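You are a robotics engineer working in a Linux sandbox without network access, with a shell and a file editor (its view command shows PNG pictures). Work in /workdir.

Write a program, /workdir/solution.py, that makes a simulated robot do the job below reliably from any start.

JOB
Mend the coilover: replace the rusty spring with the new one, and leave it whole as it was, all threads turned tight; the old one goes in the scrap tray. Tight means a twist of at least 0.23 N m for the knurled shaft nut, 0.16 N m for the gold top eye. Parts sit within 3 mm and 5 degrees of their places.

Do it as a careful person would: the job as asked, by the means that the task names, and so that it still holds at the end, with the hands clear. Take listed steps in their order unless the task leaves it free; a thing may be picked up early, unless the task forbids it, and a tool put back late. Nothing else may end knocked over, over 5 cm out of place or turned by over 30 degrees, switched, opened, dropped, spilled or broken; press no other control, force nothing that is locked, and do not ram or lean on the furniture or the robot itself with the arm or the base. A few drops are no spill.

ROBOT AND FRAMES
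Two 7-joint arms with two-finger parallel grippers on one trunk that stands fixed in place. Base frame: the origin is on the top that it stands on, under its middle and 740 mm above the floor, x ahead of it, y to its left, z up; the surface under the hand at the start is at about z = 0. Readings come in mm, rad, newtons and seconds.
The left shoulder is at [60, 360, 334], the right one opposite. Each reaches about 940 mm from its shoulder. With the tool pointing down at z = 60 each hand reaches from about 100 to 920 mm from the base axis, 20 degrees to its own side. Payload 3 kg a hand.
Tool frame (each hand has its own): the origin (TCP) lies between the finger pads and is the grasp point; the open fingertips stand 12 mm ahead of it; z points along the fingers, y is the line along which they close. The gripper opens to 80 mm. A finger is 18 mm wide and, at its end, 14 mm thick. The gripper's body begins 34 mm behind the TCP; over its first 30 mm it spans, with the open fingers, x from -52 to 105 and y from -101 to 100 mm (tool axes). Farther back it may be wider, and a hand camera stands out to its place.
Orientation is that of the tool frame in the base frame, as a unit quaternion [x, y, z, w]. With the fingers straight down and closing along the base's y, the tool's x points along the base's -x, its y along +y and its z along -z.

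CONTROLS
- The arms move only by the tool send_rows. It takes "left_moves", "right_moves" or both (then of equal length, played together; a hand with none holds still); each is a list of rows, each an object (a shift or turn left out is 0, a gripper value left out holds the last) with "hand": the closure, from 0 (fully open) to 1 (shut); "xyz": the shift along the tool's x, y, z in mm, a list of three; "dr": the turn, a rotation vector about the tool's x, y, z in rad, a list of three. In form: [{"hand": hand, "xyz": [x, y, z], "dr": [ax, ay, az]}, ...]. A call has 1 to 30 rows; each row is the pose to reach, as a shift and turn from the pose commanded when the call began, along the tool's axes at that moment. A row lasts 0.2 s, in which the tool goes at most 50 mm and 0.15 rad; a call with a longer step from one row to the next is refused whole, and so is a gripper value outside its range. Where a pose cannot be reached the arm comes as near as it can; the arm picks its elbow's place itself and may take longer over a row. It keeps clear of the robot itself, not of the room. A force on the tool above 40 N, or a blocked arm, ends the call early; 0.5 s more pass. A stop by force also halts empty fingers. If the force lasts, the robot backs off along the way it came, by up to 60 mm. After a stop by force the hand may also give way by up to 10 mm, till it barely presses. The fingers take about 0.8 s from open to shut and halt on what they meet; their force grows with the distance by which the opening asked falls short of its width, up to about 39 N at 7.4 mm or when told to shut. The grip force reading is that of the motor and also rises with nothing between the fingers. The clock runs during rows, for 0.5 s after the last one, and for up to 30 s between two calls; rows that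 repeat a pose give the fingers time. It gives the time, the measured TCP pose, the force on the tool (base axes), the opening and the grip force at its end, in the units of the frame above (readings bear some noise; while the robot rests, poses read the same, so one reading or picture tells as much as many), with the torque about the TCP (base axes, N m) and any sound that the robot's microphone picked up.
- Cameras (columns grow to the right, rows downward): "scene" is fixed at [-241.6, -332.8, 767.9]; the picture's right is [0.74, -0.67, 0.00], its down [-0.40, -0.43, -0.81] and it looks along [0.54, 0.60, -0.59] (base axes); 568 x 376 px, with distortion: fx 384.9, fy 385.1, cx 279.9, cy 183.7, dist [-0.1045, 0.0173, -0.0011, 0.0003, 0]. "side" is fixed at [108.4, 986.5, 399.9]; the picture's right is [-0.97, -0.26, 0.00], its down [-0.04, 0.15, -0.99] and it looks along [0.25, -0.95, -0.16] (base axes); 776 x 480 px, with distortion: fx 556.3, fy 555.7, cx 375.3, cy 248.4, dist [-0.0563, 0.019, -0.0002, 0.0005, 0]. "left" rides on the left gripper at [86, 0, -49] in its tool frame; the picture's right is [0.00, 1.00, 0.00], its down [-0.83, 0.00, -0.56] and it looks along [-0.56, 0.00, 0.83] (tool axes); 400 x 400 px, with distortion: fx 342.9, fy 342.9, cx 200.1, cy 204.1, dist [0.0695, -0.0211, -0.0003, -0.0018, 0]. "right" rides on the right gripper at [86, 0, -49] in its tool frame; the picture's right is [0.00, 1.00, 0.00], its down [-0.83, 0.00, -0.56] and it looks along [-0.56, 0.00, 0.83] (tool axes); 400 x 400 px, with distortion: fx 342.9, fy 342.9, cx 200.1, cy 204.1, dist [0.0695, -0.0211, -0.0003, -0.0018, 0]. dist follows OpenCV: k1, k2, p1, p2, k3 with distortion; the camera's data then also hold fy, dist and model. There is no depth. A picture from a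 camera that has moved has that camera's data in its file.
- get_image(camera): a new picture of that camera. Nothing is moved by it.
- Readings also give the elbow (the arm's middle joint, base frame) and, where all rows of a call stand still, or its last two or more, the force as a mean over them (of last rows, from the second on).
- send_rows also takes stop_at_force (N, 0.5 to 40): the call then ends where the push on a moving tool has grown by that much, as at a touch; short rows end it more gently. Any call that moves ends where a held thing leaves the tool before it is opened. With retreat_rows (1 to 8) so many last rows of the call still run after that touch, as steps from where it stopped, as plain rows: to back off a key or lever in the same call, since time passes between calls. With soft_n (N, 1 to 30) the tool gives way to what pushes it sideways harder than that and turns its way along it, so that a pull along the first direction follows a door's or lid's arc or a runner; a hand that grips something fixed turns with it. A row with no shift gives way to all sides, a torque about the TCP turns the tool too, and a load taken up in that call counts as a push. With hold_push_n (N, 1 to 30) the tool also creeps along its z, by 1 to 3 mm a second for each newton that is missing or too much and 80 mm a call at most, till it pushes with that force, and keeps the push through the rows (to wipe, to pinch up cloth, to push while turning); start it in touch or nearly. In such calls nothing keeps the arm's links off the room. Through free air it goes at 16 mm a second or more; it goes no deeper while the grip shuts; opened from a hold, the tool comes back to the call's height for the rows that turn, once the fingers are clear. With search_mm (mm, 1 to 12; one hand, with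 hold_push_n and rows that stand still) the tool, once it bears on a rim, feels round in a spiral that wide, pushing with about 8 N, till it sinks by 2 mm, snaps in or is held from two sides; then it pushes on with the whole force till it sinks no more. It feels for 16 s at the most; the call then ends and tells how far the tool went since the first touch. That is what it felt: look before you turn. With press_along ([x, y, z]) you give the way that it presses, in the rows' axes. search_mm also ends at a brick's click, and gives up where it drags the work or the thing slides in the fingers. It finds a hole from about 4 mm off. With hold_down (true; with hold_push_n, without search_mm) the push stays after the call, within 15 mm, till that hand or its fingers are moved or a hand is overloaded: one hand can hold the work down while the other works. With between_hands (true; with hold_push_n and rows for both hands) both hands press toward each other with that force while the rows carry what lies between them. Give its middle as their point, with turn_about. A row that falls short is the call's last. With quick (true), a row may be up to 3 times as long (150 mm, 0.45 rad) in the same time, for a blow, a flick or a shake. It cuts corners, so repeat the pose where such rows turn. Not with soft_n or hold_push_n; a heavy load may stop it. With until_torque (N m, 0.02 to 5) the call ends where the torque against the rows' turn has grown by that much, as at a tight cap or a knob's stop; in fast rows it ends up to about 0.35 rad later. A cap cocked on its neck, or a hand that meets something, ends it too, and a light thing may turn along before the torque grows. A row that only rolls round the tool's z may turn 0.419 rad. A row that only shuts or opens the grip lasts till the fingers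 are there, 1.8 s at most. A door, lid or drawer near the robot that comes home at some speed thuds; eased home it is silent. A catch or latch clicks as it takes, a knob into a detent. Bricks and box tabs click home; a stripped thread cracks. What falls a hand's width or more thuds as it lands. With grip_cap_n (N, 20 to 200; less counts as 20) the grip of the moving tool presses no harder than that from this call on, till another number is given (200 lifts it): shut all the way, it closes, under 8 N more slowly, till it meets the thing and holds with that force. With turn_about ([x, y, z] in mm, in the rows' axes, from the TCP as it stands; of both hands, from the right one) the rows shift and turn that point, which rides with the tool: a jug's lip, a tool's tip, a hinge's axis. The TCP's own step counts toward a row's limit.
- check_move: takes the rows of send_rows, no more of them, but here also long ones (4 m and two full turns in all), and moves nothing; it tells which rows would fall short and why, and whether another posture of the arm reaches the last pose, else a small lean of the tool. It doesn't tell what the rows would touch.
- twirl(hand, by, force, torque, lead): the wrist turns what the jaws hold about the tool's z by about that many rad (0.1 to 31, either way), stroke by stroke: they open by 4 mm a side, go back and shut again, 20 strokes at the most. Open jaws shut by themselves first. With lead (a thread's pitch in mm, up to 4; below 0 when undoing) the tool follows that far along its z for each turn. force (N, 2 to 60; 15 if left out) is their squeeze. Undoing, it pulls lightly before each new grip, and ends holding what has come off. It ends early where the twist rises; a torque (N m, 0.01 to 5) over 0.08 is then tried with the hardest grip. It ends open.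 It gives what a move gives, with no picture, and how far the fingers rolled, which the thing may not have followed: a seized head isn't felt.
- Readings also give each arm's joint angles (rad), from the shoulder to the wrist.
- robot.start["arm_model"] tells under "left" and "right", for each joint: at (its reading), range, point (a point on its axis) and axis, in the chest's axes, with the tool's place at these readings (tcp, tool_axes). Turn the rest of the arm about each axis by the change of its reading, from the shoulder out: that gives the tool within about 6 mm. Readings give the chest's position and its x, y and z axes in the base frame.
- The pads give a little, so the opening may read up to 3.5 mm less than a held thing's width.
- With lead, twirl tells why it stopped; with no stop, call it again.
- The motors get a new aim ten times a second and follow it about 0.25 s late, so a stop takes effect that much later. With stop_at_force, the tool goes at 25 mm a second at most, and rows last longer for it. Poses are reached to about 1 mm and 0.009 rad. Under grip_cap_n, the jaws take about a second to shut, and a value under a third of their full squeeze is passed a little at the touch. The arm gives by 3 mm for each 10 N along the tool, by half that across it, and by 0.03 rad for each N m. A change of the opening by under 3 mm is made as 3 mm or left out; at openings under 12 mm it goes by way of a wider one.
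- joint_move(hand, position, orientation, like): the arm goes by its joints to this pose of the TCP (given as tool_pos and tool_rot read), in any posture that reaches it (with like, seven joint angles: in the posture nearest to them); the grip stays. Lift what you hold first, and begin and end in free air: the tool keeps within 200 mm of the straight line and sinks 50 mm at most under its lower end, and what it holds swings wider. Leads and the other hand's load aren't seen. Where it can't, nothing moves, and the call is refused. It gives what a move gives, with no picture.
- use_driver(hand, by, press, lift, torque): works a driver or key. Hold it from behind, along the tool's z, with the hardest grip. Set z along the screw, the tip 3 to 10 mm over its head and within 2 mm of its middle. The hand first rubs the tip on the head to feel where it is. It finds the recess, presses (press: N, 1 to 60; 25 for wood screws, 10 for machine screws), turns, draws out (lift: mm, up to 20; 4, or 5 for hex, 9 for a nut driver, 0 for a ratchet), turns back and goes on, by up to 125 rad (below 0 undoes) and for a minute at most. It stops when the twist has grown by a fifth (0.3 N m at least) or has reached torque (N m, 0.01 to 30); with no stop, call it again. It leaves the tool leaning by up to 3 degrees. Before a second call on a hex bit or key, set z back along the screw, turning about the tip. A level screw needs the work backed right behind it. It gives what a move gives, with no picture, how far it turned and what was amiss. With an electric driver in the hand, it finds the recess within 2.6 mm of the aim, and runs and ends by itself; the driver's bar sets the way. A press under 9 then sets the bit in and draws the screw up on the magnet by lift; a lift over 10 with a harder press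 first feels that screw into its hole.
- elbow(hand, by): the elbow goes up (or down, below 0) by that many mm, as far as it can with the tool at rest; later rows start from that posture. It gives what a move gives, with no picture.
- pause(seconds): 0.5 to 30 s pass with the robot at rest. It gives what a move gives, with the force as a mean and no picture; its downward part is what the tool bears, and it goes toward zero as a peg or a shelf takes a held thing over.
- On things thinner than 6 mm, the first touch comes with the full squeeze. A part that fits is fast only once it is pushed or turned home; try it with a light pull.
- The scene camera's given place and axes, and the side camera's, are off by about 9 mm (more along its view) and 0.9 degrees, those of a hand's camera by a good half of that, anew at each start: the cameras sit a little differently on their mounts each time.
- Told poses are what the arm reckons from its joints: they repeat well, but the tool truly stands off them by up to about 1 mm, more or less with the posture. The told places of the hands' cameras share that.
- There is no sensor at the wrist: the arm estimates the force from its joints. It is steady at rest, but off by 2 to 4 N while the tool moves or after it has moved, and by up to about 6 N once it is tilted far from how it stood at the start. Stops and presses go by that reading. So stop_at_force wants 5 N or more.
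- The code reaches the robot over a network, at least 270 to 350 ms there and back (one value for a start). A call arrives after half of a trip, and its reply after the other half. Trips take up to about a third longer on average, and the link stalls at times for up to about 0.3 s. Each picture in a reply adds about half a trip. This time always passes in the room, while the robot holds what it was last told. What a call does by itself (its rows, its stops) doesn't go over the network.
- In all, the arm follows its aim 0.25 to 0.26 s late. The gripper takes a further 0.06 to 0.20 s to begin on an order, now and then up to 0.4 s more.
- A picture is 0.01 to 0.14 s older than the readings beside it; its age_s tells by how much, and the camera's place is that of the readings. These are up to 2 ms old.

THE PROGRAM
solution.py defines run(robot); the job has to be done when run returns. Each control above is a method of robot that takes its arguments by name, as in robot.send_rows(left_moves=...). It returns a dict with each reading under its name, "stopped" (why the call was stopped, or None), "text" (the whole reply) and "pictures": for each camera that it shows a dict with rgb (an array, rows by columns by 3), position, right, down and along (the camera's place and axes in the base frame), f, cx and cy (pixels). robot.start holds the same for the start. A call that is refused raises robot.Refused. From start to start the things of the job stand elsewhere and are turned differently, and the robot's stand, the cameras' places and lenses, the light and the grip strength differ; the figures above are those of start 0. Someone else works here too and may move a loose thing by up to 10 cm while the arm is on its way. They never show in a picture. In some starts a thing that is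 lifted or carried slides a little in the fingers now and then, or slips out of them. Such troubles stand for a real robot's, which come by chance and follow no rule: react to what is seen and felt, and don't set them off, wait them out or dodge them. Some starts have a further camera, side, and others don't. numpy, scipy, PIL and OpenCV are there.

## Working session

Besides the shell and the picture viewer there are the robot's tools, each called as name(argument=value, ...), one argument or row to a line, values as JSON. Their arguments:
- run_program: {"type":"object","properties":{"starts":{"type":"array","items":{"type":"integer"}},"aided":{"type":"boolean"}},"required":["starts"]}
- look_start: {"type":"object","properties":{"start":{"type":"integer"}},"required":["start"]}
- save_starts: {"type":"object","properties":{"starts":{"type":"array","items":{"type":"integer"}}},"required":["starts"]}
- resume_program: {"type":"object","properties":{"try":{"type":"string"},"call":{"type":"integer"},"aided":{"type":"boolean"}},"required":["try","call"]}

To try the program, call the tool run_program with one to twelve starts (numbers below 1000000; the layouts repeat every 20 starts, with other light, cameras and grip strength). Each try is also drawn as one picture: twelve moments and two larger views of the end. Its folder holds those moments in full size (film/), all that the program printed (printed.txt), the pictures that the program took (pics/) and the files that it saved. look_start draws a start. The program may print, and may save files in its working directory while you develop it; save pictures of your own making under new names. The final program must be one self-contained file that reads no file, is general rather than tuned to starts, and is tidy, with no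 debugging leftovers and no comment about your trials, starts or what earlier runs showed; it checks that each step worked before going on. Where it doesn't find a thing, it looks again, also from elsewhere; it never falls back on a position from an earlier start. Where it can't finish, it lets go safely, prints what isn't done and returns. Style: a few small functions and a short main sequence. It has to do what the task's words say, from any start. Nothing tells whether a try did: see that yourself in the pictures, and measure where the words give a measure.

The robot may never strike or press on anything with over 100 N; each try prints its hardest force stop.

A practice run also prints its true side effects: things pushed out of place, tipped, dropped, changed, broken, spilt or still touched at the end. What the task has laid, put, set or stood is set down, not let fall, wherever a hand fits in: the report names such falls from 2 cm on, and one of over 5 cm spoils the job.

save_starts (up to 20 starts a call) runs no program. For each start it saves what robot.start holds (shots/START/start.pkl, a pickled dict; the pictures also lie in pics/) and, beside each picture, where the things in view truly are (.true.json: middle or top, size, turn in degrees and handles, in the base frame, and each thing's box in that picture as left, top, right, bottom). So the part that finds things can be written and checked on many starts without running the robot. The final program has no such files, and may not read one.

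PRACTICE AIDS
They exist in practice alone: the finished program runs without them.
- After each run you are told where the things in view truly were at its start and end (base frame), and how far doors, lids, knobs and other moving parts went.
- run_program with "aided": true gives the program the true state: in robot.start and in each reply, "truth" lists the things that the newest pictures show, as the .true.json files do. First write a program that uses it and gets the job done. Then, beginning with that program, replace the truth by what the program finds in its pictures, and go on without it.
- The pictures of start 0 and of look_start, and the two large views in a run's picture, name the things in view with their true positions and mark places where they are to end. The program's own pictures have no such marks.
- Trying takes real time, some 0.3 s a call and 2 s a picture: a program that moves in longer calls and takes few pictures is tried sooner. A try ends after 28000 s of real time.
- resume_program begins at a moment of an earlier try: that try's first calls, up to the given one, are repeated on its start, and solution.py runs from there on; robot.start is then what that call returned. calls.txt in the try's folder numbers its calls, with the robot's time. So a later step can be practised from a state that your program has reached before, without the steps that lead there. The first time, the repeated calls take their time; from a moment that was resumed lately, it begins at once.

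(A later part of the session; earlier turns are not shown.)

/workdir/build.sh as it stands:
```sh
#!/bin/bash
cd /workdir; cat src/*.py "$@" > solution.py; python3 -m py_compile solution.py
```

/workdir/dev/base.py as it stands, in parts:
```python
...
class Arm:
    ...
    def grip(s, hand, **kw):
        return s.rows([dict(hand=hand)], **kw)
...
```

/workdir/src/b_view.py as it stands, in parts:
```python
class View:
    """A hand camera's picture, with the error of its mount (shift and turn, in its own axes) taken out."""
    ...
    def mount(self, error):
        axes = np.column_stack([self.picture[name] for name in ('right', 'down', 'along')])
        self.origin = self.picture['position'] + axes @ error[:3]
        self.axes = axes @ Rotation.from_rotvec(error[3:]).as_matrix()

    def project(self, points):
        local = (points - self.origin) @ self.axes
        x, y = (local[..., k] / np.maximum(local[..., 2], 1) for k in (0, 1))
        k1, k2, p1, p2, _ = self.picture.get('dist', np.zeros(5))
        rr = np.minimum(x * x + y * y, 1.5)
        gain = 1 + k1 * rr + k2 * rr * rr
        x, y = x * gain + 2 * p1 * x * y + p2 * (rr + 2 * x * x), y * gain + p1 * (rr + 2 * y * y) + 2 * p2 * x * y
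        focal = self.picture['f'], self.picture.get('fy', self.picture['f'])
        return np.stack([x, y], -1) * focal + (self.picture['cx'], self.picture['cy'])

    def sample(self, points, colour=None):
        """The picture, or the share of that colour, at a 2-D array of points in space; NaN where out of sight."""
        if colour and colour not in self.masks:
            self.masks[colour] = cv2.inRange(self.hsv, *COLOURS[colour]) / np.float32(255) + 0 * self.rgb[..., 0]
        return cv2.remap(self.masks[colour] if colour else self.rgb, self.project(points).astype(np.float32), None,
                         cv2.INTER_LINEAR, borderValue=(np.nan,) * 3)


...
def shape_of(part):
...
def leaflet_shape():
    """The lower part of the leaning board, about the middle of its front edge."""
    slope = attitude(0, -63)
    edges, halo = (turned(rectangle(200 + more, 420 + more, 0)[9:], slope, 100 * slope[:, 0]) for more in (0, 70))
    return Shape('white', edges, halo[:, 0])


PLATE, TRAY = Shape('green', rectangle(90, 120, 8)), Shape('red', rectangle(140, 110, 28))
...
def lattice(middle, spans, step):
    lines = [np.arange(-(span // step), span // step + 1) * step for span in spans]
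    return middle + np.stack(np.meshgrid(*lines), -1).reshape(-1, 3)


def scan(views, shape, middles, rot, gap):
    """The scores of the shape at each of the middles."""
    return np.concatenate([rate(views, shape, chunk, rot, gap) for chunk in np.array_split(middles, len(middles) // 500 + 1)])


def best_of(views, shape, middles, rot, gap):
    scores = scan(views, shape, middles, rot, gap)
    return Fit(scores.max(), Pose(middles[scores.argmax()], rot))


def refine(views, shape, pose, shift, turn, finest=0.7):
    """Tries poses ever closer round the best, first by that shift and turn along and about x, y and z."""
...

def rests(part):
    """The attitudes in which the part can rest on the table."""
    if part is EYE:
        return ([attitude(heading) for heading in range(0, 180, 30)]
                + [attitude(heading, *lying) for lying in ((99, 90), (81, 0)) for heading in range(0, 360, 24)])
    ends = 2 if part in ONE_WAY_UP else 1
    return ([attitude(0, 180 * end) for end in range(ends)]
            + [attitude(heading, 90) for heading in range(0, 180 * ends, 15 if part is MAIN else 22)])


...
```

```bash
cd /workdir && for i in 200 202 203 204; do echo "== $i"; grep "tighten knurled" runs/024_start$i/log.txt | awk '{printf "%s:%s(%s) ", $5,$7,$10}' | cut -c1-620; echo; grep "tighten gold" runs/024_start$i/log.txt | awk '{printf "%s:%s/%s(%s) ", $6,$8,$10,$11}'; echo; done; grep -B12 -m1 "tighten knurled" runs/024_start200/log.txt | cut -c1-200; sed -n 1,12p runs/024_start207/log.txt | cut -c1-200
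```

```text
== 200
yaw:Mz(28.9) yaw:Mz(28.9) yaw:Mz(28.9) yaw:Mz(29.2) yaw:Mz(29.2) yaw:Mz(29.2) yaw:Mz(29.2) yaw:Mz(29.4) yaw:Mz(29.7) yaw:Mz(30.0) yaw:Mz(30.2) yaw:Mz(30.2) yaw:Mz(30.0) yaw:Mz(29.7) yaw:Mz(29.2) yaw:Mz(29.2) yaw:Mz(29.2) yaw:Mz(29.7) yaw:Mz(30.0) yaw:Mz(30.2) yaw:Mz(30.2) yaw:Mz(30.0) yaw:Mz(29.7) yaw:Mz(29.4) 

289:0.08/13.8([-71.0]) 285:0.0/13.8([-75.0]) 281:-0.06/13.8([-79.0]) 277:0.04/13.8([-83.0]) 273:0.13/13.8([-86.0]) 269:0.06/13.8([-90.0]) 265:0.39/14.0([-91.0]) 261:0.38/14.6([-91.0]) 258:0.65/15.4([-91.0]) 254:0.84/16.5([-91.0]) 
== 202
yaw:Mz(29.2) yaw:Mz(29.2) yaw:Mz(29.2) yaw:Mz(29.2) yaw:Mz(29.2) yaw:Mz(29.2) yaw:Mz(29.2) yaw:Mz(29.2) yaw:Mz(29.6) yaw:Mz(30.3) yaw:Mz(30.3) yaw:Mz(30.3) yaw:Mz(30.3) yaw:Mz(29.9) yaw:Mz(29.2) yaw:Mz(29.2) yaw:Mz(29.2) yaw:Mz(29.6) yaw:Mz(29.9) yaw:Mz(30.3) yaw:Mz(30.3) yaw:Mz(30.3) yaw:Mz(29.9) yaw:Mz(29.6) 

289:0.19/13.6([-72.0]) 285:0.27/13.9([-76.0]) 281:0.19/13.6([-79.0]) 277:0.19/13.6([-83.0]) 273:0.32/13.6([-87.0]) 269:0.43/13.6([-91.0]) 265:0.48/13.9([-91.0]) 261:0.68/14.6([-91.0]) 258:0.91/15.3([-91.0]) 254:1.02/16.7([-91.0]) 
== 203
yaw:Mz(29.1) yaw:Mz(29.1) yaw:Mz(29.1) yaw:Mz(29.1) yaw:Mz(29.1) yaw:Mz(29.1) yaw:Mz(29.1) yaw:Mz(29.1) yaw:Mz(29.4) yaw:Mz(30.0) yaw:Mz(30.2) yaw:Mz(30.2) yaw:Mz(30.2) yaw:Mz(29.7) yaw:Mz(29.4) yaw:Mz(29.1) yaw:Mz(29.1) yaw:Mz(29.4) yaw:Mz(29.7) yaw:Mz(30.2) yaw:Mz(30.2) yaw:Mz(30.2) yaw:Mz(30.0) yaw:Mz(29.4) 

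289:0.03/13.7([-72.0]) 285:0.04/13.7([-76.0]) 281:0.09/13.7([-79.0]) 277:0.13/13.7([-83.0]) 273:0.14/13.7([-87.0]) 269:0.08/13.7([-90.0]) 266:0.31/13.7([-92.0]) 261:0.47/14.3([-92.0]) 258:0.56/15.1([-92.0]) 254:0.73/15.7([-92.0]) 251:1.01/17.1([-92.0]) 
== 204
yaw:Mz(29.0) yaw:Mz(29.0) yaw:Mz(29.0) yaw:Mz(29.0) yaw:Mz(29.0) yaw:Mz(29.1) yaw:Mz(29.1) yaw:Mz(29.3) yaw:Mz(29.8) yaw:Mz(30.1) yaw:Mz(30.2) yaw:Mz(30.2) yaw:Mz(30.1) yaw:Mz(29.8) yaw:Mz(29.3) yaw:Mz(29.1) yaw:Mz(29.1) yaw:Mz(29.4) yaw:Mz(29.9) yaw:Mz(30.2) yaw:Mz(30.2) yaw:Mz(30.1) yaw:Mz(29.9) yaw:Mz(29.4) 

289:0.08/13.8([-71.0]) 285:0.11/13.8([-75.0]) 281:0.18/13.8([-79.0]) 277:0.28/13.8([-83.0]) 273:0.23/13.8([-87.0]) 269:0.28/13.8([-90.0]) 266:0.36/13.8([-93.0]) 262:0.48/14.1([-93.0]) 258:0.62/14.7([-93.0]) 254:0.79/15.7([-93.0]) 250:0.95/16.8([-93.0]) 
find knurled shaft nut damper (array([220., 281.,   0.]), -30, False) t961 r [219.9 282.4 155.2] 330/0 w74.0 g0 F[ 1.1  1.3 -2.3]
   pick  t974 r [220.5 280.9  52.9] 330/0 w28.9 g39 F[ 1.1  0.4 -1.4] [([221.0, 281.0, 45.0], -30.0, 0)]
      over [319.  170.8 231.2] [([319.0, 171.0, 224.0], 1)]
   slide_on  t984 r [317.9 171.1 213.5] 270/0 w28.9 g39 F[ 1.2  1.6 -0.9] [([318.0, 170.0, 206.0], -90.0, 0)]
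      close shift [ 0.3 -0.9 -0.3] 0/0
      close shift [ 0.3 -1.6  0.2] 0/0
      close shift [ 0.2 -1.3 -0.1] 359/0
      close shift [ 0.  -1.  -0.3] 0/0
      close shift [-1.  -0.8 -2. ] 0/0
      close shift [-0.7 -1.7  0.1] 0/0
      close shift [ 0.5 -1.4 -0.7] 0/0
      close shift [ 0.1 -0.9 -0.1] 359/0
      tighten knurled s 0 yaw 289 Mz 0.23 w 28.9 [-71.0] 
survey [370.4 220.2   0. ] true [368.0, 220.0, 223.0] tray Pose(foot=array([433.5, -71.5,   0. ]), heading=np.float64(61.25), lying=False) new [322.5 422.5   0. ] tower [220. 220.   0.] 90/72 cam [ 0.
find gold top eye table (array([368., 220., 203.]), -90, False) t43 r [370.8 220.9 388.2] 270/0 w79.9 g0 F[-1.6 -0.2  1.1]
      close shift [-2.2  0.4  0.3] 270/0
      close shift [-0.4 -1.   0. ] 180/0
      STOP t158 [370.7 219.8 235.9]  ['heard: thud']
   unscrew  t167 r [370.9 219.7 239.5] 0/0 w0.0 g34 F[-3.6 -1.2  1.5] [([340.0, 36.0, 9.0], -74.0, 99)]
   pick  t169 r [370.5 219.8 297.1] 0/0 w0.0 g34 F[-2.4 -0.1  1.7] [([340.0, 36.0, 9.0], -74.0, 99)]
   put RETRY nothing bears it there t179 r [380.1  79.4  21.5] 270/0 w0.0 g34 F[-1.  -0.9  1.4] [([340.0, 36.0, 9.0], -74.0, 99)]
gold top eye: nothing bears it there
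   let_go  t182 r [380.2  78.4  61.4] 270/0 w46.1 g0 F[-1.6 -1.   1.2] [([340.0, 36.0, 9.0], -74.0, 99)]
GAVE UP gold top eye lying Pose(foot=array([340.,  36.,  -5.]), heading=-74.0, lying=True)
find knurled shaft nut table (array([368., 220., 192.]), -90, False) t193 r [370.1 220.4 347.7] 270/0 w79.9 g0 F[-1.4 -0.5  1.4]
```

```bash
cd /workdir && for i in 200 202 203; do echo "== $i"; grep "tighten knurled" runs/024_start$i/log.txt | awk '{printf "%s:%s/%s%s ", $6,$8,$10,$11}' | sed 's/\.0\]/]/g'; echo; done; awk '$0 ~ /^ *(6[0-9]|7[0-9]|8[0-5])[ .:]/' runs/024_start207/calls.txt | cut -c1-200 | tail -14; grep -i "side effects" -A3 runs/024_start205/printed.txt | head
```

```text
== 200
289:0.23/28.9[-71] 285:0.22/28.9[-75] 281:0.29/28.9[-79] 277:0.37/29.2[-82] 273:0.33/29.2[-85] 269:0.38/29.2[-89] 265:0.51/29.2[-92] 261:0.64/29.4[-94] 257:0.57/29.7[-94] 253:0.5/30.0[-94] 249:0.42/30.2[-95] 245:0.35/30.2[-95] 240:0.26/30.0[-95] 236:0.19/29.7[-95] 232:-0.08/29.2[-95] 229:0.43/29.2[-95] 225:0.43/29.2[-95] 221:0.47/29.7[-95] 217:0.51/30.0[-96] 213:0.39/30.2[-96] 209:0.43/30.2[-96] 204:0.15/30.0[-96] 200:0.24/29.7[-96] 196:0.08/29.4[-96] 
== 202
289:0.13/29.2[-72] 285:0.16/29.2[-76] 281:-0.04/29.2[-79] 277:0.21/29.2[-83] 273:0.16/29.2[-86] 269:0.37/29.2[-89] 265:0.52/29.2[-92] 261:0.38/29.2[-95] 258:0.56/29.6[-95] 253:0.42/30.3[-95] 249:0.35/30.3[-96] 245:0.28/30.3[-96] 241:0.27/30.3[-96] 237:0.18/29.9[-96] 232:0.11/29.2[-96] 229:0.35/29.2[-96] 226:0.59/29.2[-96] 221:0.52/29.6[-96] 217:0.33/29.9[-97] 213:0.36/30.3[-97] 209:0.14/30.3[-97] 205:0.38/30.3[-97] 201:0.21/29.9[-97] 196:0.15/29.6[-97] 
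== 203
289:-0.04/29.1[-72] 285:-0.02/29.1[-76] 281:0.04/29.1[-79] 277:0.01/29.1[-83] 273:0.12/29.1[-86] 269:0.25/29.1[-89] 265:0.42/29.1[-93] 261:0.45/29.1[-95] 257:0.35/29.4[-96] 253:0.29/30.0[-96] 249:0.23/30.2[-96] 245:0.06/30.2[-96] 241:-0.05/30.2[-97] 237:-0.09/29.7[-97] 232:-0.25/29.4[-97] 229:0.18/29.1[-97] 225:0.5/29.1[-97] 221:0.46/29.4[-97] 217:0.45/29.7[-97] 213:0.37/30.2[-98] 209:0.07/30.2[-98] 204:0.1/30.2[-98] 200:-0.1/30.0[-98] 196:-0.08/29.4[-98] 
72 124.9 s send_rows
73 126.0 s send_rows
74 127.5 s send_rows
75 130.1 s send_rows
76 131.2 s send_rows
77 132.2 s send_rows
78 134.1 s send_rows
79 136.9 s send_rows
80 138.0 s send_rows
81 139.4 s send_rows
82 142.1 s send_rows
83 143.2 s send_rows
84 144.2 s send_rows
85 146.2 s send_rows
```

```bash
cd /workdir && cat > src/a_parts.py <<'E'
"""Mends the coilover.

The right arm takes the parts off one by one, parks them, swaps the spring and builds up again.
Discs, nut and eye are held from above. Springs and coupler sit too deep on the shaft for that: they
are held from the side and wait on the upright main spring (the "tower"), where the hand fits.
Every part is looked at before it is taken and after it is put; one that fell is found and stood up.
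The left arm only fetches what the right one cannot reach.
Lengths are in mm and in the base frame; yaw, tilt and heading are in degrees.
"""
from collections import namedtuple
from operator import attrgetter

import cv2
import numpy as np
from scipy.optimize import least_squares
from scipy.spatial.transform import Rotation

# level: height of the part's foot on the damper; hold, side_hold: how far over its middle it is gripped.
Part = namedtuple('Part', 'name colour radius bore height level hold side_hold pitch turns twist', defaults=[0] * 4)
EYE = Part('gold top eye', 'gold', 15, 0, 40, 203, 7.5, 12, pitch=1.25, turns=4, twist=0.16)
NUT = Part('knurled shaft nut', 'grey', 15.4, 4.8, 10, 192, 8.5, pitch=1.5, turns=6, twist=0.23)
PERCH = Part('black top perch', 'black', 26, 5.4, 12, 180, 8)
WASHER = Part('bronze thrust washer', 'bronze', 21, 5.4, 8, 172, 10)
SEAT = Part('white spring seat', 'white', 27, 5.4, 12, 160, 12)
MAIN = Part('yellow main spring', 'gold', 25.7, 18.8, 80, 84, 32, 30)
COUPLER = Part('red spring coupler', 'red', 28, 15.5, 16, 72, 9, 5)
RUSTY = Part('rusty spring', 'rust', 25.7, 18.8, 26, 50, 7, 13)
NEW = Part('new spring', 'blue', 25.7, 18.8, 26, 50, 7, 13)
ONE_WAY_UP = (EYE, PERCH, SEAT)
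# What each ring stands on in the tower, and the height of its foot there.
TOWER = {MAIN: (None, 0), COUPLER: (MAIN, 76), RUSTY: (COUPLER, 88), NEW: (COUPLER, 88)}

# Least and greatest hue, saturation and brightness, with the table's grey at brightness 1.
COLOURS = {'red': ((-20, .45, .15), (12, 1, 9)), 'rust': ((13, .4, .15), (32, 1, 1.1)),
           'bronze': ((20, .4, .3), (36, 1, 9)), 'gold': ((35, .45, .2), (60, 1, 9)),
           'green': ((75, .1, .1), (185, 1, .8)), 'blue': ((200, .4, .15), (245, 1, 9)),
           'black': ((-60, 0, 0), (300, .4, .55)), 'grey': ((-60, 0, .3), (300, .25, 9)),
           'white': ((-60, 0, 1.08), (300, .3, 9))}
GOOD_FIT = 0.3

TABLE, TABLE_SPAN = (330, 100, 0), (330, 560, 0)
SHAFT_TOP = 208
TRAVEL_HEIGHT, SWING_HEIGHT = 275, 360
UP = np.array([0., 0., 1.])

# Points of the hand, in tool axes.
CAMERA = np.array([86, 0, -49])
FINGERTIPS = np.array([(9, 0, 12), (-9, 0, 12)])
CORNERS = np.vstack([FINGERTIPS, (-50, 0, -42), (105, 0, -34)])
SIDE_POSTURES = [0.9, 0.3, 0.0, 2.4, 2.4, 1.15, 0.3], [0.9, 0.3, 0.0, 2.4, 2.4, 1.15, -2.8]
REST_POSTURE = [0.8, -0.5, -1.3, 1.7, -0.45, 1.55, 0.0]

# The columns of rot are the thing's own axes: z runs through a bore, x along the eye's ring or the tray.
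Pose = namedtuple('Pose', 'middle rot')
Fit = namedtuple('Fit', 'score pose')
# An arm takes a part with the tool axes rot, and sets it down on the spot with the tool axes put_rot.
Carry = namedtuple('Carry', 'arm rot spot put_rot')
score_of = attrgetter('score')


class GiveUp(Exception):
    """The job cannot be finished."""


class Retry(GiveUp):
    """A step went wrong in a way that a new look and another go may mend."""


def attitude(heading, tilt=0, roll=0):
    """A thing's axes, with its top tilted towards the heading."""
    return Rotation.from_euler('ZYZ', [heading, tilt, roll], degrees=True).as_matrix()


def frame(yaw, tilt=0):
    """Tool axes with the camera on the yaw side and the fingers tilted from the vertical that way."""
    return attitude(yaw, -tilt) * [1, -1, -1]


def frames(*tilts):
    """Tool axes all round at these tilts, the easiest first."""
    return [frame(270 + turn, tilt) for tilt in tilts for turn in sorted(range(-180, 180, 15), key=abs)]


TOP, SIDE = frame(270), frame(90, 72)


def tilt_of(axis):
    return np.degrees(np.arccos(np.clip(axis[2], -1, 1)))


def heading_of(direction):
    return np.degrees(np.arctan2(direction[1], direction[0]))


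def angle_between(a, b):
    return np.degrees(np.arccos(np.clip(((a * b).sum() - 1) / 2, -1, 1)))


def apart(a, b):
    return np.hypot(a[0] - b[0], a[1] - b[1])


def place(pose, points):
    return pose.middle + np.asarray(points) @ pose.rot.T


def upright(pose):
    return pose.rot[2, 2] > 0.999


def level(pose):
    return abs(pose.rot[2, 2]) > 0.999


def levelled(part, rot, limit):
    """The attitude, made exactly upright or upside down if it is within the limit of that."""
    if rot[2, 2] < 0 and part not in ONE_WAY_UP:
        rot = rot * [1, -1, -1]
    tilt = tilt_of(rot[:, 2])
    return attitude(heading_of(rot[:, 0]), 180 * (tilt > 90)) if abs(tilt - 90) > 90 - limit else rot


def extent(part, rot, direction):
    """How far the part reaches from its middle in that direction."""
    x, y, z = direction @ rot
    if part is EYE:
        return max(14.3 * np.hypot(x, z) + 6.8 * abs(y) + 5.7 * z, -20 * z)
    return np.hypot(x, y) * part.radius + abs(z) * part.height / 2


def set_down(part, spot, rot):
    return Pose(spot + extent(part, rot, -UP) * UP, rot)


def width_of(part, pose, rot):
    """The part's width between the jaws."""
    return sum(extent(part, pose.rot, side * rot[:, 1]) for side in (1, -1))


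def opening_for(part):
    return 2 * part.radius + 22


def lowest(rot, points):
    """The least height of the TCP at which these points of the hand clear the table."""
    return 1.2 - (points @ rot[2]).min()


def grasp_point(part, pose, rot):
    """Where the TCP goes to hold the part; from the side it stays short, to keep the camera off the shaft."""
    top = pose.rot[:, 2] * (1 if pose.rot[2, 2] > -0.5 else -1)
    along = rot[:, 2] @ top
    if part.side_hold and along > -0.53:
        point = pose.middle + part.side_hold * top - 4 * (rot[:, 2] - along * top)
    else:
        point = pose.middle + part.hold * top
    return np.r_[point[:2], max(point[2], lowest(rot, FINGERTIPS))]


def put_point(part, pose, carry):
    """Where the TCP is when the carry has set the part down, and the part's pose then."""
    turn = carry.put_rot @ carry.rot.T
    end = set_down(part, carry.spot, turn @ pose.rot)
    return end.middle + turn @ (grasp_point(part, pose, carry.rot) - pose.middle), end


def look_point(part, pose, rot):
    """Where the TCP goes for the camera to see the part from close by."""
    return pose.middle + (extent(part, pose.rot, UP) + 15) * UP - 60 * rot[:, 2]


def clearance(balls, posts):
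    """Least gap between balls (x, y, z, radius) and upright posts (x, y, radius, height)."""
    balls, posts = np.asarray(balls, float)[..., None, :], np.asarray(posts, float)
    beside = np.hypot(balls[..., 0] - posts[:, 0], balls[..., 1] - posts[:, 1]) - posts[:, 2]
    return (np.maximum(beside, balls[..., 2] - posts[:, 3]) - balls[..., 3]).min(axis=(-1, -2))


def in_sight(camera, points, posts):
    """Whether the line from the camera to each of the points passes no post."""
    lines = np.linspace(points, points + 0.8 * (camera - points), 12, axis=-2)
    return clearance(np.insert(lines, 3, 0, axis=-1), posts) > 0
E
python3 - <<'E'
p='/workdir/src/b_view.py'; s=open(p).read()
s = s[:s.index('def rests(part):')] + '''def fit_fixture(views, shape, middles, headings):
    """The best fit of a thing that stands on the table."""
    start = max((best_of(views, shape, middles, attitude(heading), 7) for heading in headings), key=score_of)
    return refine(views, shape, start.pose, (8, 8, 0), (0, 0, np.ptp(headings[:2]) / 2), 2)


def fit_tray(views):
    return fit_fixture(views, TRAY, lattice(TABLE, TABLE_SPAN, 12), range(0, 180, 15))


def rests(part):
    """The attitudes in which the part can rest on a level surface."""
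    if part is EYE:
        return ([attitude(heading) for heading in range(0, 180, 30)]
                + [attitude(heading, *lying) for lying in ((99, 90), (81, 0)) for heading in range(0, 360, 24)])
    ends = 2 if part in ONE_WAY_UP else 1
    return ([attitude(0, 180 * end) for end in range(ends)]
            + [attitude(heading, 90) for heading in range(0, 180 * ends, 15 if part is MAIN else 22)])


def plausible(part, fit):
    """The fit, marked down for a disc on its edge: that is rare, and any straight edge looks like it."""
    return fit._replace(score=0.7 * fit.score) if part.height < 20 and abs(fit.pose.rot[2, 2]) < 0.5 else fit


def may_show(view, part, middles):
    """Whether the view has the part's colour, and more than a plain surface, round each of the middles."""
    patch = middles[:, None] + lattice(0, (1, 1, 0), 0.5) * part.radius
    return (view.sample(patch, part.colour).mean(axis=1) > 0.1) & (view.sample(patch).std(axis=1).max(axis=1) > 0.05)


def resting_fits(views, part, bench, grid):
    """Fits of the part at rest on whatever is at the grid's points, the best first."""
    shape, spots, posts = shape_of(part), bench.surface(part, grid), bench.posts(part)
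    spots = spots[np.any([may_show(view, part, spots + 10 * UP) for view in views], axis=0)]
    spots = np.array([spot for spot in spots if any(in_sight(view.origin, spot + 8 * UP, posts) for view in views)])
    fits = []
    for rot in rests(part) if len(spots) else []:
        middles = set_down(part, spots, rot).middle
        scores = scan(views, shape, middles, rot, 3)
        fits += [plausible(part, Fit(scores[k], Pose(middles[k], rot))) for k in np.argsort(scores)[-40:]]
    return sorted(fits, key=score_of, reverse=True)


def distinct(fits, count, distance, angle=360):
    """The first so many fits that are that far from, or turned against, the ones before."""
    kept = []
    for fit in fits:
        if len(kept) < count and all(apart(fit.pose.middle, other.pose.middle) > distance
                                     or angle_between(fit.pose.rot, other.pose.rot) > angle for other in kept):
            kept.append(fit)
    return kept


def locate(views, part, guess, bench):
    """Where the part is: as guessed or at rest near by or, if that fits much better, askew or higher up."""
    def refined(starts, shift, turn):
        return max((plausible(part, refine(views, shape, fit.pose, shift, turn)) for fit in starts), key=score_of)

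    shape = shape_of(part)
    near, above = (best_of(views, shape, lattice(guess.middle + rise * UP, (12, 12, rise), 3), guess.rot, 2) for rise in (0, 27))
    span = 25 if near.score > GOOD_FIT else 75
    starts = [near] + distinct(resting_fits(views, part, bench, lattice(guess.middle, (span, span, 0), 5)), 3, 20, 40)
    plain = refined(starts, (2.5, 2.5, 0), (0, 0, 12))
    free = refined(starts + [above], (4, 4, 5), (12, 12, 12))
    score, (middle, rot) = free if free.score > 1.2 * plain.score else plain
    return Fit(score, Pose(middle, levelled(part, rot, 7)))
'''
open(p,'w').write(s)
E
cat > src/c_arm.py <<'E'


class Arm:
    """One arm: its readings, its moves and a model of its joints."""

    def __init__(self, robot, side):
        self.robot, self.side, self.reply = robot, side, robot.start
        self.model = {key: np.array(value) for key, value in robot.start['arm_model'][side].items()}
        self.chest = np.array(robot.start['chest position'])
        self.camera_error = np.zeros(6)
        self.state, self.out_of_reach = None, []

    def read(self, name):
        return np.array(self.reply[f'{self.side}_{name}'], float)

    pos = property(lambda self: self.read('tool_pos'))
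    rot = property(lambda self: Rotation.from_quat(self.read('tool_rot')).as_matrix())
    width = property(lambda self: float(self.read('width')))
    holding = property(lambda self: self.width > 6 and self.read('gripper_force') > 10)

    def view(self):
        return View(self.robot.get_image(camera=self.side)['pictures'][self.side], self.camera_error)

    def send(self, rows, **options):
        """Plays the rows; tells whether they were stopped early."""
        self.reply = self.robot.send_rows(**{f'{self.side}_moves': rows}, **options)
        if 'left the tool' in (self.reply['stopped'] or ''):
            raise Retry('it slipped out of the fingers')
        return bool(self.reply['stopped'])

    def fail(self, pos, rot):
        """Notes a pose that is not to be tried again, and that the posture needs setting afresh."""
        self.state = None
        self.out_of_reach.append((pos, rot))
        raise Retry(f'the {self.side} arm did not get there')

    def move(self, pos, rot=None, step=35, touch=None):
        """Goes straight to a pose, or until it touches something with that force."""
        rot = self.rot if rot is None else rot
        shift, turn = self.rot.T @ (pos - self.pos), Rotation.from_matrix(self.rot.T @ rot).as_rotvec()
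        low, high = self.model['range'][6]
        if abs(turn[2]) > 1.2 and not low < self.read('joint angles')[6] + turn[2] < high:
            turn *= 1 - 2 * np.pi / np.linalg.norm(turn)
        count = int(max(np.linalg.norm(shift) / step, np.linalg.norm(turn) / 0.13)) + 1
        rows = [dict(xyz=list(shift * k / count), dr=list(turn * k / count)) for k in range(1, min(count, 30) + 1)]
        stopped = self.send(rows, **({'stop_at_force': touch} if touch else {}))
        if count > 30 and not stopped:
            self.move(pos, rot, step, touch)
        elif not (touch and stopped) and (np.linalg.norm(pos - self.pos) > 6 or angle_between(rot, self.rot) > 5):
            self.fail(pos, rot)

    def lower(self, height, slack):
        """Goes down gently, to just under that height or to a touch; tells whether it came within the slack."""
        for _ in range(2):
            self.move(np.r_[self.pos[:2], height - 2], step=4, touch=6)
            if self.pos[2] < height + slack:
                return True
        return False

    def rise(self, height):
        if self.pos[2] < height - 2:
            self.move(np.r_[self.pos[:2], height])

    def reach(self, pos, rot, height=TRAVEL_HEIGHT):
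        """Goes up to that height, across and down; if the hand has to turn far, by way of a fresh posture."""
        turn = angle_between(self.rot, rot)
        if self.state != 'working' or (turn > 45 and self.rot[:, 2] @ rot[:, 2] < 0.99):
            above, _ = self.postures(pos, rot) or self.fail(pos, rot)
            self.swing(np.r_[pos[:2], max(pos[2], SWING_HEIGHT)], rot, above)
        else:
            if turn > 10 or apart(pos, self.pos) > 65:
                self.rise(height)
            self.move(np.r_[pos[:2], max(pos[2], self.pos[2])], rot)
        if self.pos[2] > pos[2] + 2:
            self.move(pos, rot)

    def swing(self, pos, rot, joints):
        self.rise(SWING_HEIGHT)
        try:
            self.reply = self.robot.joint_move(hand=self.side, position=list(pos), like=list(joints),
                                               orientation=list(Rotation.from_matrix(rot).as_quat()))
        except self.robot.Refused:
            self.fail(pos, rot)
        self.state = 'working'

    def rest(self):
        """Folds the arm away, with the shoulder's narrow side to the table."""
        if self.state != 'resting':
            self.swing(*self.skeleton(REST_POSTURE)[:2], REST_POSTURE)
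        self.state = 'resting'

    def roll(self, angle, pitch=0, **options):
        """Turns about the tool's z, following a thread of that pitch; tells whether it was stopped early."""
        steps = np.linspace(0, angle, int(abs(angle) / 0.35) + 2)[1:]
        return self.send([dict(dr=[0, 0, a], xyz=[0, 0, a * pitch / (2 * np.pi)]) for a in steps], **options)

    def open(self, width=80):
        self.send([dict(hand=1 - width / 80)])

    def close(self):
        self.send([dict(hand=1)])

    def skeleton(self, joints):
        """Tool position and axes, and a point on each joint's axis with its direction."""
        axes = self.model['axis'] / np.linalg.norm(self.model['axis'], axis=1, keepdims=True)
        turns = Rotation.from_rotvec(axes * (joints - self.model['at'])[:, None]).as_matrix()
        rot, shift, points, directions = np.eye(3), self.chest, [], []
        for point, axis, turn in zip(self.model['point'], axes, turns):
            points.append(rot @ point + shift)
            directions.append(rot @ axis)
            rot, shift = rot @ turn, shift + rot @ (point - turn @ point)
        return rot @ self.model['tcp'] + shift, rot @ self.model['tool_axes'].T, np.array(points), np.array(directions)

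    def solve(self, pos, rot, joints):
        """Joint angles for a pose, near the given ones and off the joints' limits, or None."""
        for _ in range(40):
            tcp, axes, points, directions = self.skeleton(joints)
            error = np.r_[(pos - tcp) / 300, Rotation.from_matrix(rot @ axes.T).as_rotvec()]
            if np.linalg.norm(error) < 0.003:
                return joints
            jacobian = np.vstack([np.cross(directions, tcp - points).T / 300, directions.T])
            change = jacobian.T @ np.linalg.solve(jacobian @ jacobian.T + 1e-3 * np.eye(6), error)
            joints = np.clip(joints + change * min(1, 0.4 / abs(change).max()), *(self.model['range'] + [0.08, -0.08]).T)
        return None

    def postures(self, pos, rot):
        """Joint angles, elbow up, for the hand high above a pose and come down to it, or None."""
        mirror = self.model['axis'][0, 2]
        bearing = mirror * np.radians(heading_of(pos - self.chest - self.model['point'][0]))
        last = (bearing - mirror * np.arctan2(-rot[0, 1], rot[1, 1]) + 1.25 * np.pi) % (2 * np.pi) - 1.25 * np.pi
        seeds = [[bearing, 0.3, 0, 2.1, 0, 0.75, last]]
        if tilt_of(-rot[:, 2]) > 45:
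            seeds.insert(0, SIDE_POSTURES[int(rot[2, 0] < 0)])
        for seed in seeds:
            above = self.solve(np.r_[pos[:2], max(pos[2], SWING_HEIGHT)], rot, np.array(seed))
            below = None if above is None else self.solve(pos, rot, above)
            if below is not None:
                return above, below
        return None

    def balls(self, pos, rot, opening, joints=None):
        """Balls (x, y, z, radius) that fill the hand and, given the joint angles, the forearm."""
        fingers = [(0, side * (opening / 2 + out), z, radius) for side in (-1, 1)
                   for out, z, radius in ((7, 3, 9), (12, -12, 10), (20, -26, 12))]
        body = [(x, y, z, 20) for x in (-32, 12) for y in range(-81, 82, 27) for z in (-54, -80)]
        balls = np.array(fingers + body + [(55, 0, -58, 22), (83, 0, -58, 22), (0, 0, -130, 48), (0, 0, -190, 52)], float)
        balls[:, :3] = balls[:, :3] @ rot.T + pos
        if joints is None:
            return balls
        points = self.skeleton(joints)[2]
        return np.vstack([balls, np.c_[np.linspace(points[5], points[3], 6), np.full(6, 72)]])

    def has_room(self, pos, rot, opening, posts, gap):
        """Whether the arm reaches the pose, and comes down to it with that gap to the posts."""
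        if (pos[2] < lowest(rot, CORNERS) - 0.1 or clearance(self.balls(pos, rot, opening), posts) < gap
                or any(apart(pos, at) < 60 and angle_between(rot, axes) < 25 for at, axes in self.out_of_reach)):
            return False
        postures = self.postures(pos, rot)
        return bool(postures) and clearance(self.balls(pos, rot, opening, postures[1]), posts) >= gap
E
cat > src/d_bench.py <<'E'


def good_grips(part, pose):
    """Grips that leave the part level: the tool axes, and the tool's tilt for setting it down."""
    if level(pose):
        across_flats = [frame(heading_of(pose.rot[:, 0]) + turn) for turn in (0, 180)]
        return [(rot, 0) for rot in (across_flats if part is EYE else frames(0))]
    heading, tilt = heading_of(pose.rot[:, 2]), tilt_of(pose.rot[:, 2])
    tip = tilt - 180 if tilt > 135 else tilt
    return [(frame(heading + turn, lean), lean + way * share * tip) for share in (1, 0.9, 0.8)
            for lean in (0, 20, -15, 35, -25, -30, 50, 60) for turn, way in ((0, 1), (180, -1))]


def any_grips(part, pose):
    """Grips that move the part as it lies."""
    heading = heading_of(pose.rot[:, 0 if level(pose) else 2]) if part is EYE or not level(pose) else 270
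    turns = sorted(range(-180, 180, 15), key=lambda turn: (turn % 90 > 0, abs(turn)))
    grips = [(frame(heading + turn, tilt), tilt) for tilt in (0, 20, 35, 50) for turn in turns]
    return [grip for grip in grips if width_of(part, pose, grip[0]) < opening_for(part) - 6]


def turning_grips():
    """Grips for a disc that is upside down on the damper: set down past its edge, it tips right way up."""
    return [(frame(yaw, -62), 60) for yaw in (265, 250, 280, 235, 295, 220, 205)]


class Bench:
    """What stands where on the table, and where there is room."""

    def __init__(self, axis, tray, leaflet):
        self.axis = self.side_axis = axis
        self.tray, self.leaflet = tray, leaflet
        self.tower = self.tower_side = self.side_room = None
        self.poses = {part: set_down(part, self.damper_spot(part), attitude(270))
                      for part in (EYE, NUT, PERCH, WASHER, SEAT, MAIN, COUPLER, RUSTY)}

    def damper_spot(self, part):
        """Where the part's foot goes on the damper; the arm reckons the axis a little differently from the side."""
        return np.r_[(self.side_axis if part in TOWER else self.axis)[:2], part.level]

    def tower_spot(self, part):
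        below, height = TOWER[part]
        return np.r_[(self.poses[below].middle if below else self.tower)[:2], height]

    def on_damper(self, pose):
        return apart(pose.middle, self.axis) < 12 and pose.middle[2] > 50

    def on_tower(self, part, pose):
        shift = pose.middle - set_down(part, self.tower_spot(part), pose.rot).middle
        return upright(pose) and apart(shift, (0, 0)) < 12 and abs(shift[2]) < 5

    def in_tray(self, pose):
        return (abs((pose.middle - self.tray.middle) @ self.tray.rot) < (60, 45, 35)).all()

    def supports(self, without):
        """What a part may rest on, as posts: the damper's plate, the tray's floor and the other parts."""
        posts = [(*(self.axis[:2] + (dx, dy)), 25, 8) for dx in (-24, 24) for dy in (-40, 0, 40)]
        posts += [(*place(self.tray, [u, v, 0])[:2], 35, 4) for u in (-40, 0, 40) for v in (-24, 24)]
        return posts + [(*pose.middle[:2], np.hypot(part.radius, 0 if level(pose) else part.height / 2),
                         pose.middle[2] + extent(part, pose.rot, UP)) for part, pose in self.poses.items() if part is not without]

    def surface(self, part, grid):
        """The grid's points at the height of what the part would rest on there."""
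        x, y, radius, height = np.array(self.supports(part)).T
        return np.c_[grid[:, :2], ((np.hypot(grid[:, :1] - x, grid[:, 1:2] - y) < radius) * height).max(axis=1)]

    def posts(self, without=None, floor=0):
        """Everything in the way above that floor, as posts: robot, damper, tray, leaflet, wall and parts."""
        x, y, _ = self.axis
        posts = [(0, 0, 42, 900), (60, 360, 98, 450), (60, -360, 98, 450)] + self.supports(without)
        posts += [(x, y, 6, SHAFT_TOP), (x, y, 16, 130), (x, y, 30, 50)] + [(x, y - dy, 15, 42) for dy in (40, 55, 72)]
        rim = [(u, v) for u in np.linspace(-67, 67, 12) for v in np.linspace(-52, 52, 10) if abs(u) > 66 or abs(v) > 51]
        posts += [(*place(self.tray, [u, v, 0])[:2], 6, 28) for u, v in rim]
        board = [(*place(self.leaflet, [u, v, 0])[:2], 14, min(265, 2 * u))
                 for u in (10, 30, 50, 70, 90, 115, 145, 180) for v in np.linspace(-205, 205, 21)]
        posts = np.array(posts + board + [(max(board)[0] + 9020, 0, 9000, 2000)])
        return posts[posts[:, 3] > floor + 4.5 * (floor > 2)]

    def spots(self):
        """Spots of the table in front of the robot, the nearest to the damper first."""
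        return sorted(lattice((380, -40, 0), (240, 340, 0), 20), key=lambda spot: apart(spot, self.axis))

    def plan_tower(self, arm):
        """Picks the tower's spot: open from the side and from above, and out of the way of the other work."""
        def side_poses(spot, rot):
            return [(point(MAIN, set_down(MAIN, spot, np.eye(3)), rot), rot) for point in (grasp_point, look_point)]

        def balls(poses):
            return np.vstack([arm.balls(pos, rot, 80, (arm.postures(pos, rot) or [None])[-1]) for pos, rot in poses])

        posts, at_damper = self.posts(), balls(side_poses(self.axis, SIDE))
        for gap in (20, 12, 4):
            for spot in self.spots():
                if (min(apart(spot, self.poses[NEW].middle), apart(spot, self.tray.middle)) < 105 + gap
                        or clearance([(*spot, 60)], posts) < 0 or clearance(at_damper, [(*spot[:2], 28, 115)]) < gap):
                    continue
                for rot in (frame(yaw, 72) for yaw in (90, 75, 105, 60, 120)):
                    if all(arm.has_room(*pose, 80, posts, gap) for pose in side_poses(spot, rot)):
                        self.tower, self.tower_side = spot, rot
                        self.side_room = np.vstack([at_damper, balls(side_poses(spot, rot))])
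                        return
        raise GiveUp('there is no room to stand the main spring')

    def is_free(self, part, spot, posts, gap):
        """Whether the part can wait on that spot of the table without being in the way."""
        reach = max(part.radius, part.height / 2)
        return (clearance([(*spot[:2], 0, reach + 15)], posts) > gap and apart(spot, self.tower) > reach + 55 + gap
                and clearance(self.side_room, [(*spot[:2], reach, part.height)]) > min(gap, 15))

    def viewpoint(self, part, pose, arms):
        """An arm, and a pose of its hand from which the camera has a free view of the part, or None."""
        posts = self.posts(part)
        for arm in arms:
            for rise in (0, 80):
                for rot in frames(0, 20, 35):
                    pos = look_point(part, pose, rot) + rise * UP
                    if in_sight(pos + rot @ CAMERA, pose.middle, posts) and arm.has_room(pos, rot, 80, posts, 16):
                        return arm, pos, rot
        return None

    def grips(self, part, pose, right, left):
        """Ways to take the part that have room, the best first: arm, tool axes and tilt for setting it down."""
        if self.on_damper(pose) and pose.rot[2, 2] > 0:
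            yield right, TOP, 0
            return
        posts = self.posts(part, pose.middle[2] - extent(part, pose.rot, -UP))
        good = turning_grips() if self.on_damper(pose) else good_grips(part, pose)
        every = good if self.on_damper(pose) else good + any_grips(part, pose)
        for arm, grips, gap in [(right, good, 16)] + [(arm, every, gap) for gap in (7, 0, -7) for arm in (right, left)]:
            for rot, tilt in grips:
                if arm.has_room(grasp_point(part, pose, rot), rot, opening_for(part), posts, gap):
                    yield arm, rot, tilt

    def fits(self, part, pose, carry, posts, gap):
        """Whether the hand has room at the end of the carry; it may let go a hair over the table."""
        pos, _ = put_point(part, pose, carry)
        return carry.arm.has_room(pos + 3 * UP, carry.put_rot, opening_for(part), posts, gap)

    def carry_to(self, part, pose, arm, rot, tilt, spot):
        """A carry to that spot, or None."""
        posts, carries = self.posts(part, spot[2]), [Carry(arm, rot, spot, put_rot) for put_rot in frames(tilt)]
        return next((carry for gap in (16, 7, 0) for carry in carries if self.fits(part, pose, carry, posts, gap)), None)

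    def carry_aside(self, part, pose, arm, rot, tilt, right):
        """A carry to a free spot where the right arm can take the part again, or None."""
        def open_to_right(end):
            end = set_down(part, end.middle * (1 - UP), levelled(part, end.rot, 60))
            return any(right.has_room(grasp_point(part, end, rot), rot, opening_for(part), posts, gap)
                       for rot, _ in good_grips(part, end))

        posts, choice = self.posts(part), frames(tilt)
        if put_point(part, pose, Carry(arm, rot, 0 * UP, choice[0]))[0][2] + 3 < lowest(choice[0], CORNERS):
            return None
        for gap in (18, 10, 4):
            for spot in (spot for spot in self.spots() if self.is_free(part, spot, posts, gap)):
                for carry in (Carry(arm, rot, spot, put_rot) for put_rot in choice):
                    if self.fits(part, pose, carry, posts, gap) and open_to_right(put_point(part, pose, carry)[1]):
                        return carry
        return None

    def plan(self, part, pose, goal, right, left):
        """The next carry: to the part's goal if one grip will do, else to a place on the way."""
        if part in TOWER and self.on_damper(pose):
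            return Carry(right, SIDE, self.tower_spot(part), self.tower_side)
        if part in TOWER and goal == 'damper' and self.on_tower(part, pose):
            return Carry(right, self.tower_side, self.damper_spot(part), SIDE)
        for arm, rot, tilt in self.grips(part, pose, right, left):
            carry = None
            if arm is right and level(pose) and not self.on_damper(pose):
                if part in TOWER:
                    spot = self.tray.middle + 4 * UP if goal == 'tray' else self.tower_spot(part)
                    carry = self.carry_to(part, pose, arm, rot, tilt, spot)
                elif goal == 'damper' and any(np.allclose(rot, good) for good, _ in good_grips(part, pose)):
                    carry = Carry(arm, rot, self.damper_spot(part), TOP)
            carry = carry or self.carry_aside(part, pose, arm, rot, tilt, right)
            if carry:
                return carry
        raise GiveUp(f'there is no way to take the {part.name} from where it lies')
E
cat > src/e_job.py <<'E'


class Thread:
    """The right hand's work on the nut or the eye, in half turns about the damper's axis."""

    def __init__(self, arm, bench, part):
        self.arm, self.bench, self.part = arm, bench, part

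    def feel_axis(self):
        """Jaws that shut on a fixed part draw the hand to its middle, which corrects the axis as seen."""
        across = self.arm.rot[:, 1] * (1 - UP)
        self.bench.axis = self.bench.axis + 0.6 * across * (across @ (self.arm.pos - self.bench.axis))

    def regrip(self, yaw, undone):
        """Takes a new hold on the part, which is undone by that many rad."""
        arm, part = self.arm, self.part
        arm.open(opening_for(part) - 8)
        arm.roll(np.radians((heading_of(arm.rot[:, 0]) - 90) % 360 + 90 - yaw))
        lift = part.pitch * np.clip(undone / (2 * np.pi), 0, part.turns)
        arm.move(self.bench.damper_spot(part) + (part.height / 2 + part.hold + lift) * UP, frame(yaw))
        arm.close()

    def lifts(self):
        """Pulls lightly on what is held: whether it comes along."""
        before = self.arm.pos[2]
        self.arm.send([dict(xyz=[0, 0, -5])])
        if self.arm.pos[2] > before + 2.8:
            return True
        self.arm.send([dict(xyz=[0, 0, 5])])
        return False

    def undo(self):
        self.feel_axis()
        self.arm.roll(-np.pi / 2, self.part.pitch)
        for stroke in range(2 * self.part.turns + 10):
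            if self.lifts():
                return
            self.regrip(180, (stroke + 0.5) * np.pi)
            self.feel_axis()
            self.arm.roll(-np.pi, self.part.pitch)
        raise GiveUp(f'the {self.part.name} does not come off')

    def start(self):
        self.arm.roll(np.pi / 2, self.part.pitch)
        if self.lifts():
            raise Retry('the thread did not catch')

    def run_down(self):
        """Turns the started part to just short of its seat."""
        undone = (self.part.turns - 0.25) * 2 * np.pi
        while undone > 0.41:
            self.regrip(360, undone)
            angle = min(np.pi, undone - 0.4)
            if self.arm.roll(angle, self.part.pitch, until_torque=0.7):
                raise Retry('the thread binds before its end')
            undone -= angle

    def tighten(self):
        """Turns on in small steps, until the part stands and pries the jaws open with twist to spare."""
        arm, widths, twists = self.arm, [], []
        for _ in range(30):
            arm.roll(0.07)
            widths.append(arm.width)
            twists.append(arm.read('moment')[2])
            pried = widths[-1] - min(widths) > (1.3 if self.part is EYE else 0.6)
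            if pried and max(twists) - np.mean(twists[:3]) > self.part.twist + 0.1 and (self.part is EYE or len(widths) > 15):
                return
            if widths[-1] - min(widths) > 4:
                break
        raise Retry('it does not come tight')


class Job:
    """The steps of the repair."""

    def __init__(self, robot):
        self.right, self.left = Arm(robot, 'right'), Arm(robot, 'left')
        self.arm, self.bench = self.right, None
        self.tight, self.seen = set(), set()

    def use(self, arm):
        """Sends the other arm out of the way."""
        (self.left if arm is self.right else self.right).rest()
        self.arm = arm

    def overviews(self):
        """Sets of pictures of the whole table from high above, each from other places."""
        for x in (280, 220, 340):
            self.use(self.right)
            views = []
            for y in (-230, 0, 230):
                self.right.reach(np.array([x, y, 480.]), frame(180, 22))
                views.append(self.right.view())
            yield views

    def survey(self):
        """Finds damper, tray, leaflet and new spring, and plans where to work."""
        for views in self.overviews():
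            fits = [fit_fixture(views, PLATE, lattice(TABLE, TABLE_SPAN, 8), [0]), fit_tray(views),
                    fit_fixture(views, leaflet_shape(), lattice((480, 200, 0), (160, 320, 0), 8), range(-24, 25, 3)),
                    fit_fixture(views, shape_of(NEW), lattice(TABLE + NEW.height / 2 * UP, TABLE_SPAN, 7), [0])]
            if min(map(score_of, fits)) > GOOD_FIT:
                plate, tray, leaflet, spring = (fit.pose for fit in fits)
                self.bench = Bench(self.calibrate(plate.middle), tray, leaflet)
                self.bench.poses[NEW] = spring
                return self.bench.plan_tower(self.right)
        raise GiveUp('damper, tray, leaflet and new spring are not all in sight')

    def calibrate(self, axis):
        """Looks at the perch from all round: that gives the error of the camera's mount, and the damper's axis."""
        def misses(guess):
            for view in views:
                view.mount(guess[:6])
            errors = [view.local(np.r_[guess[6:], height]) - point for view, point in zip(views, seen)]
            across_sight = [error - 0.95 * point * (error @ point) / (point @ point) for error, point in zip(errors, seen)]
            return np.r_[np.ravel(across_sight), guess[:3] / 15, guess[3:6] / 0.03]

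        arm, views, shape, height = self.right, [], shape_of(PERCH), PERCH.level + PERCH.height / 2
        for yaw, x, y, z in ((180, 0, 45, 340), (180, 0, 0, 270), (360, 0, 0, 270), (360, 0, -45, 340),
                             (270, -25, -35, 285), (270, -25, 35, 285), (270, 20, 0, 270), (270, 0, 0, 270)):
            arm.reach(axis + z * UP - frame(yaw) @ [x, y, 0], frame(yaw))
            views.append(arm.view())
        for span in ((24, 24, 9), (3, 3, 3)):
            starts = [best_of([view], shape, lattice(axis + height * UP, span, 3), np.eye(3), 2) for view in views]
            seen = [view.local(refine([view], shape, start.pose, (1.5, 1.5, 2), (0, 0, 0)).pose.middle)
                    for view, start in zip(views, starts)]
            best = least_squares(misses, np.r_[np.zeros(6), axis[:2]], loss='soft_l1', f_scale=0.4).x
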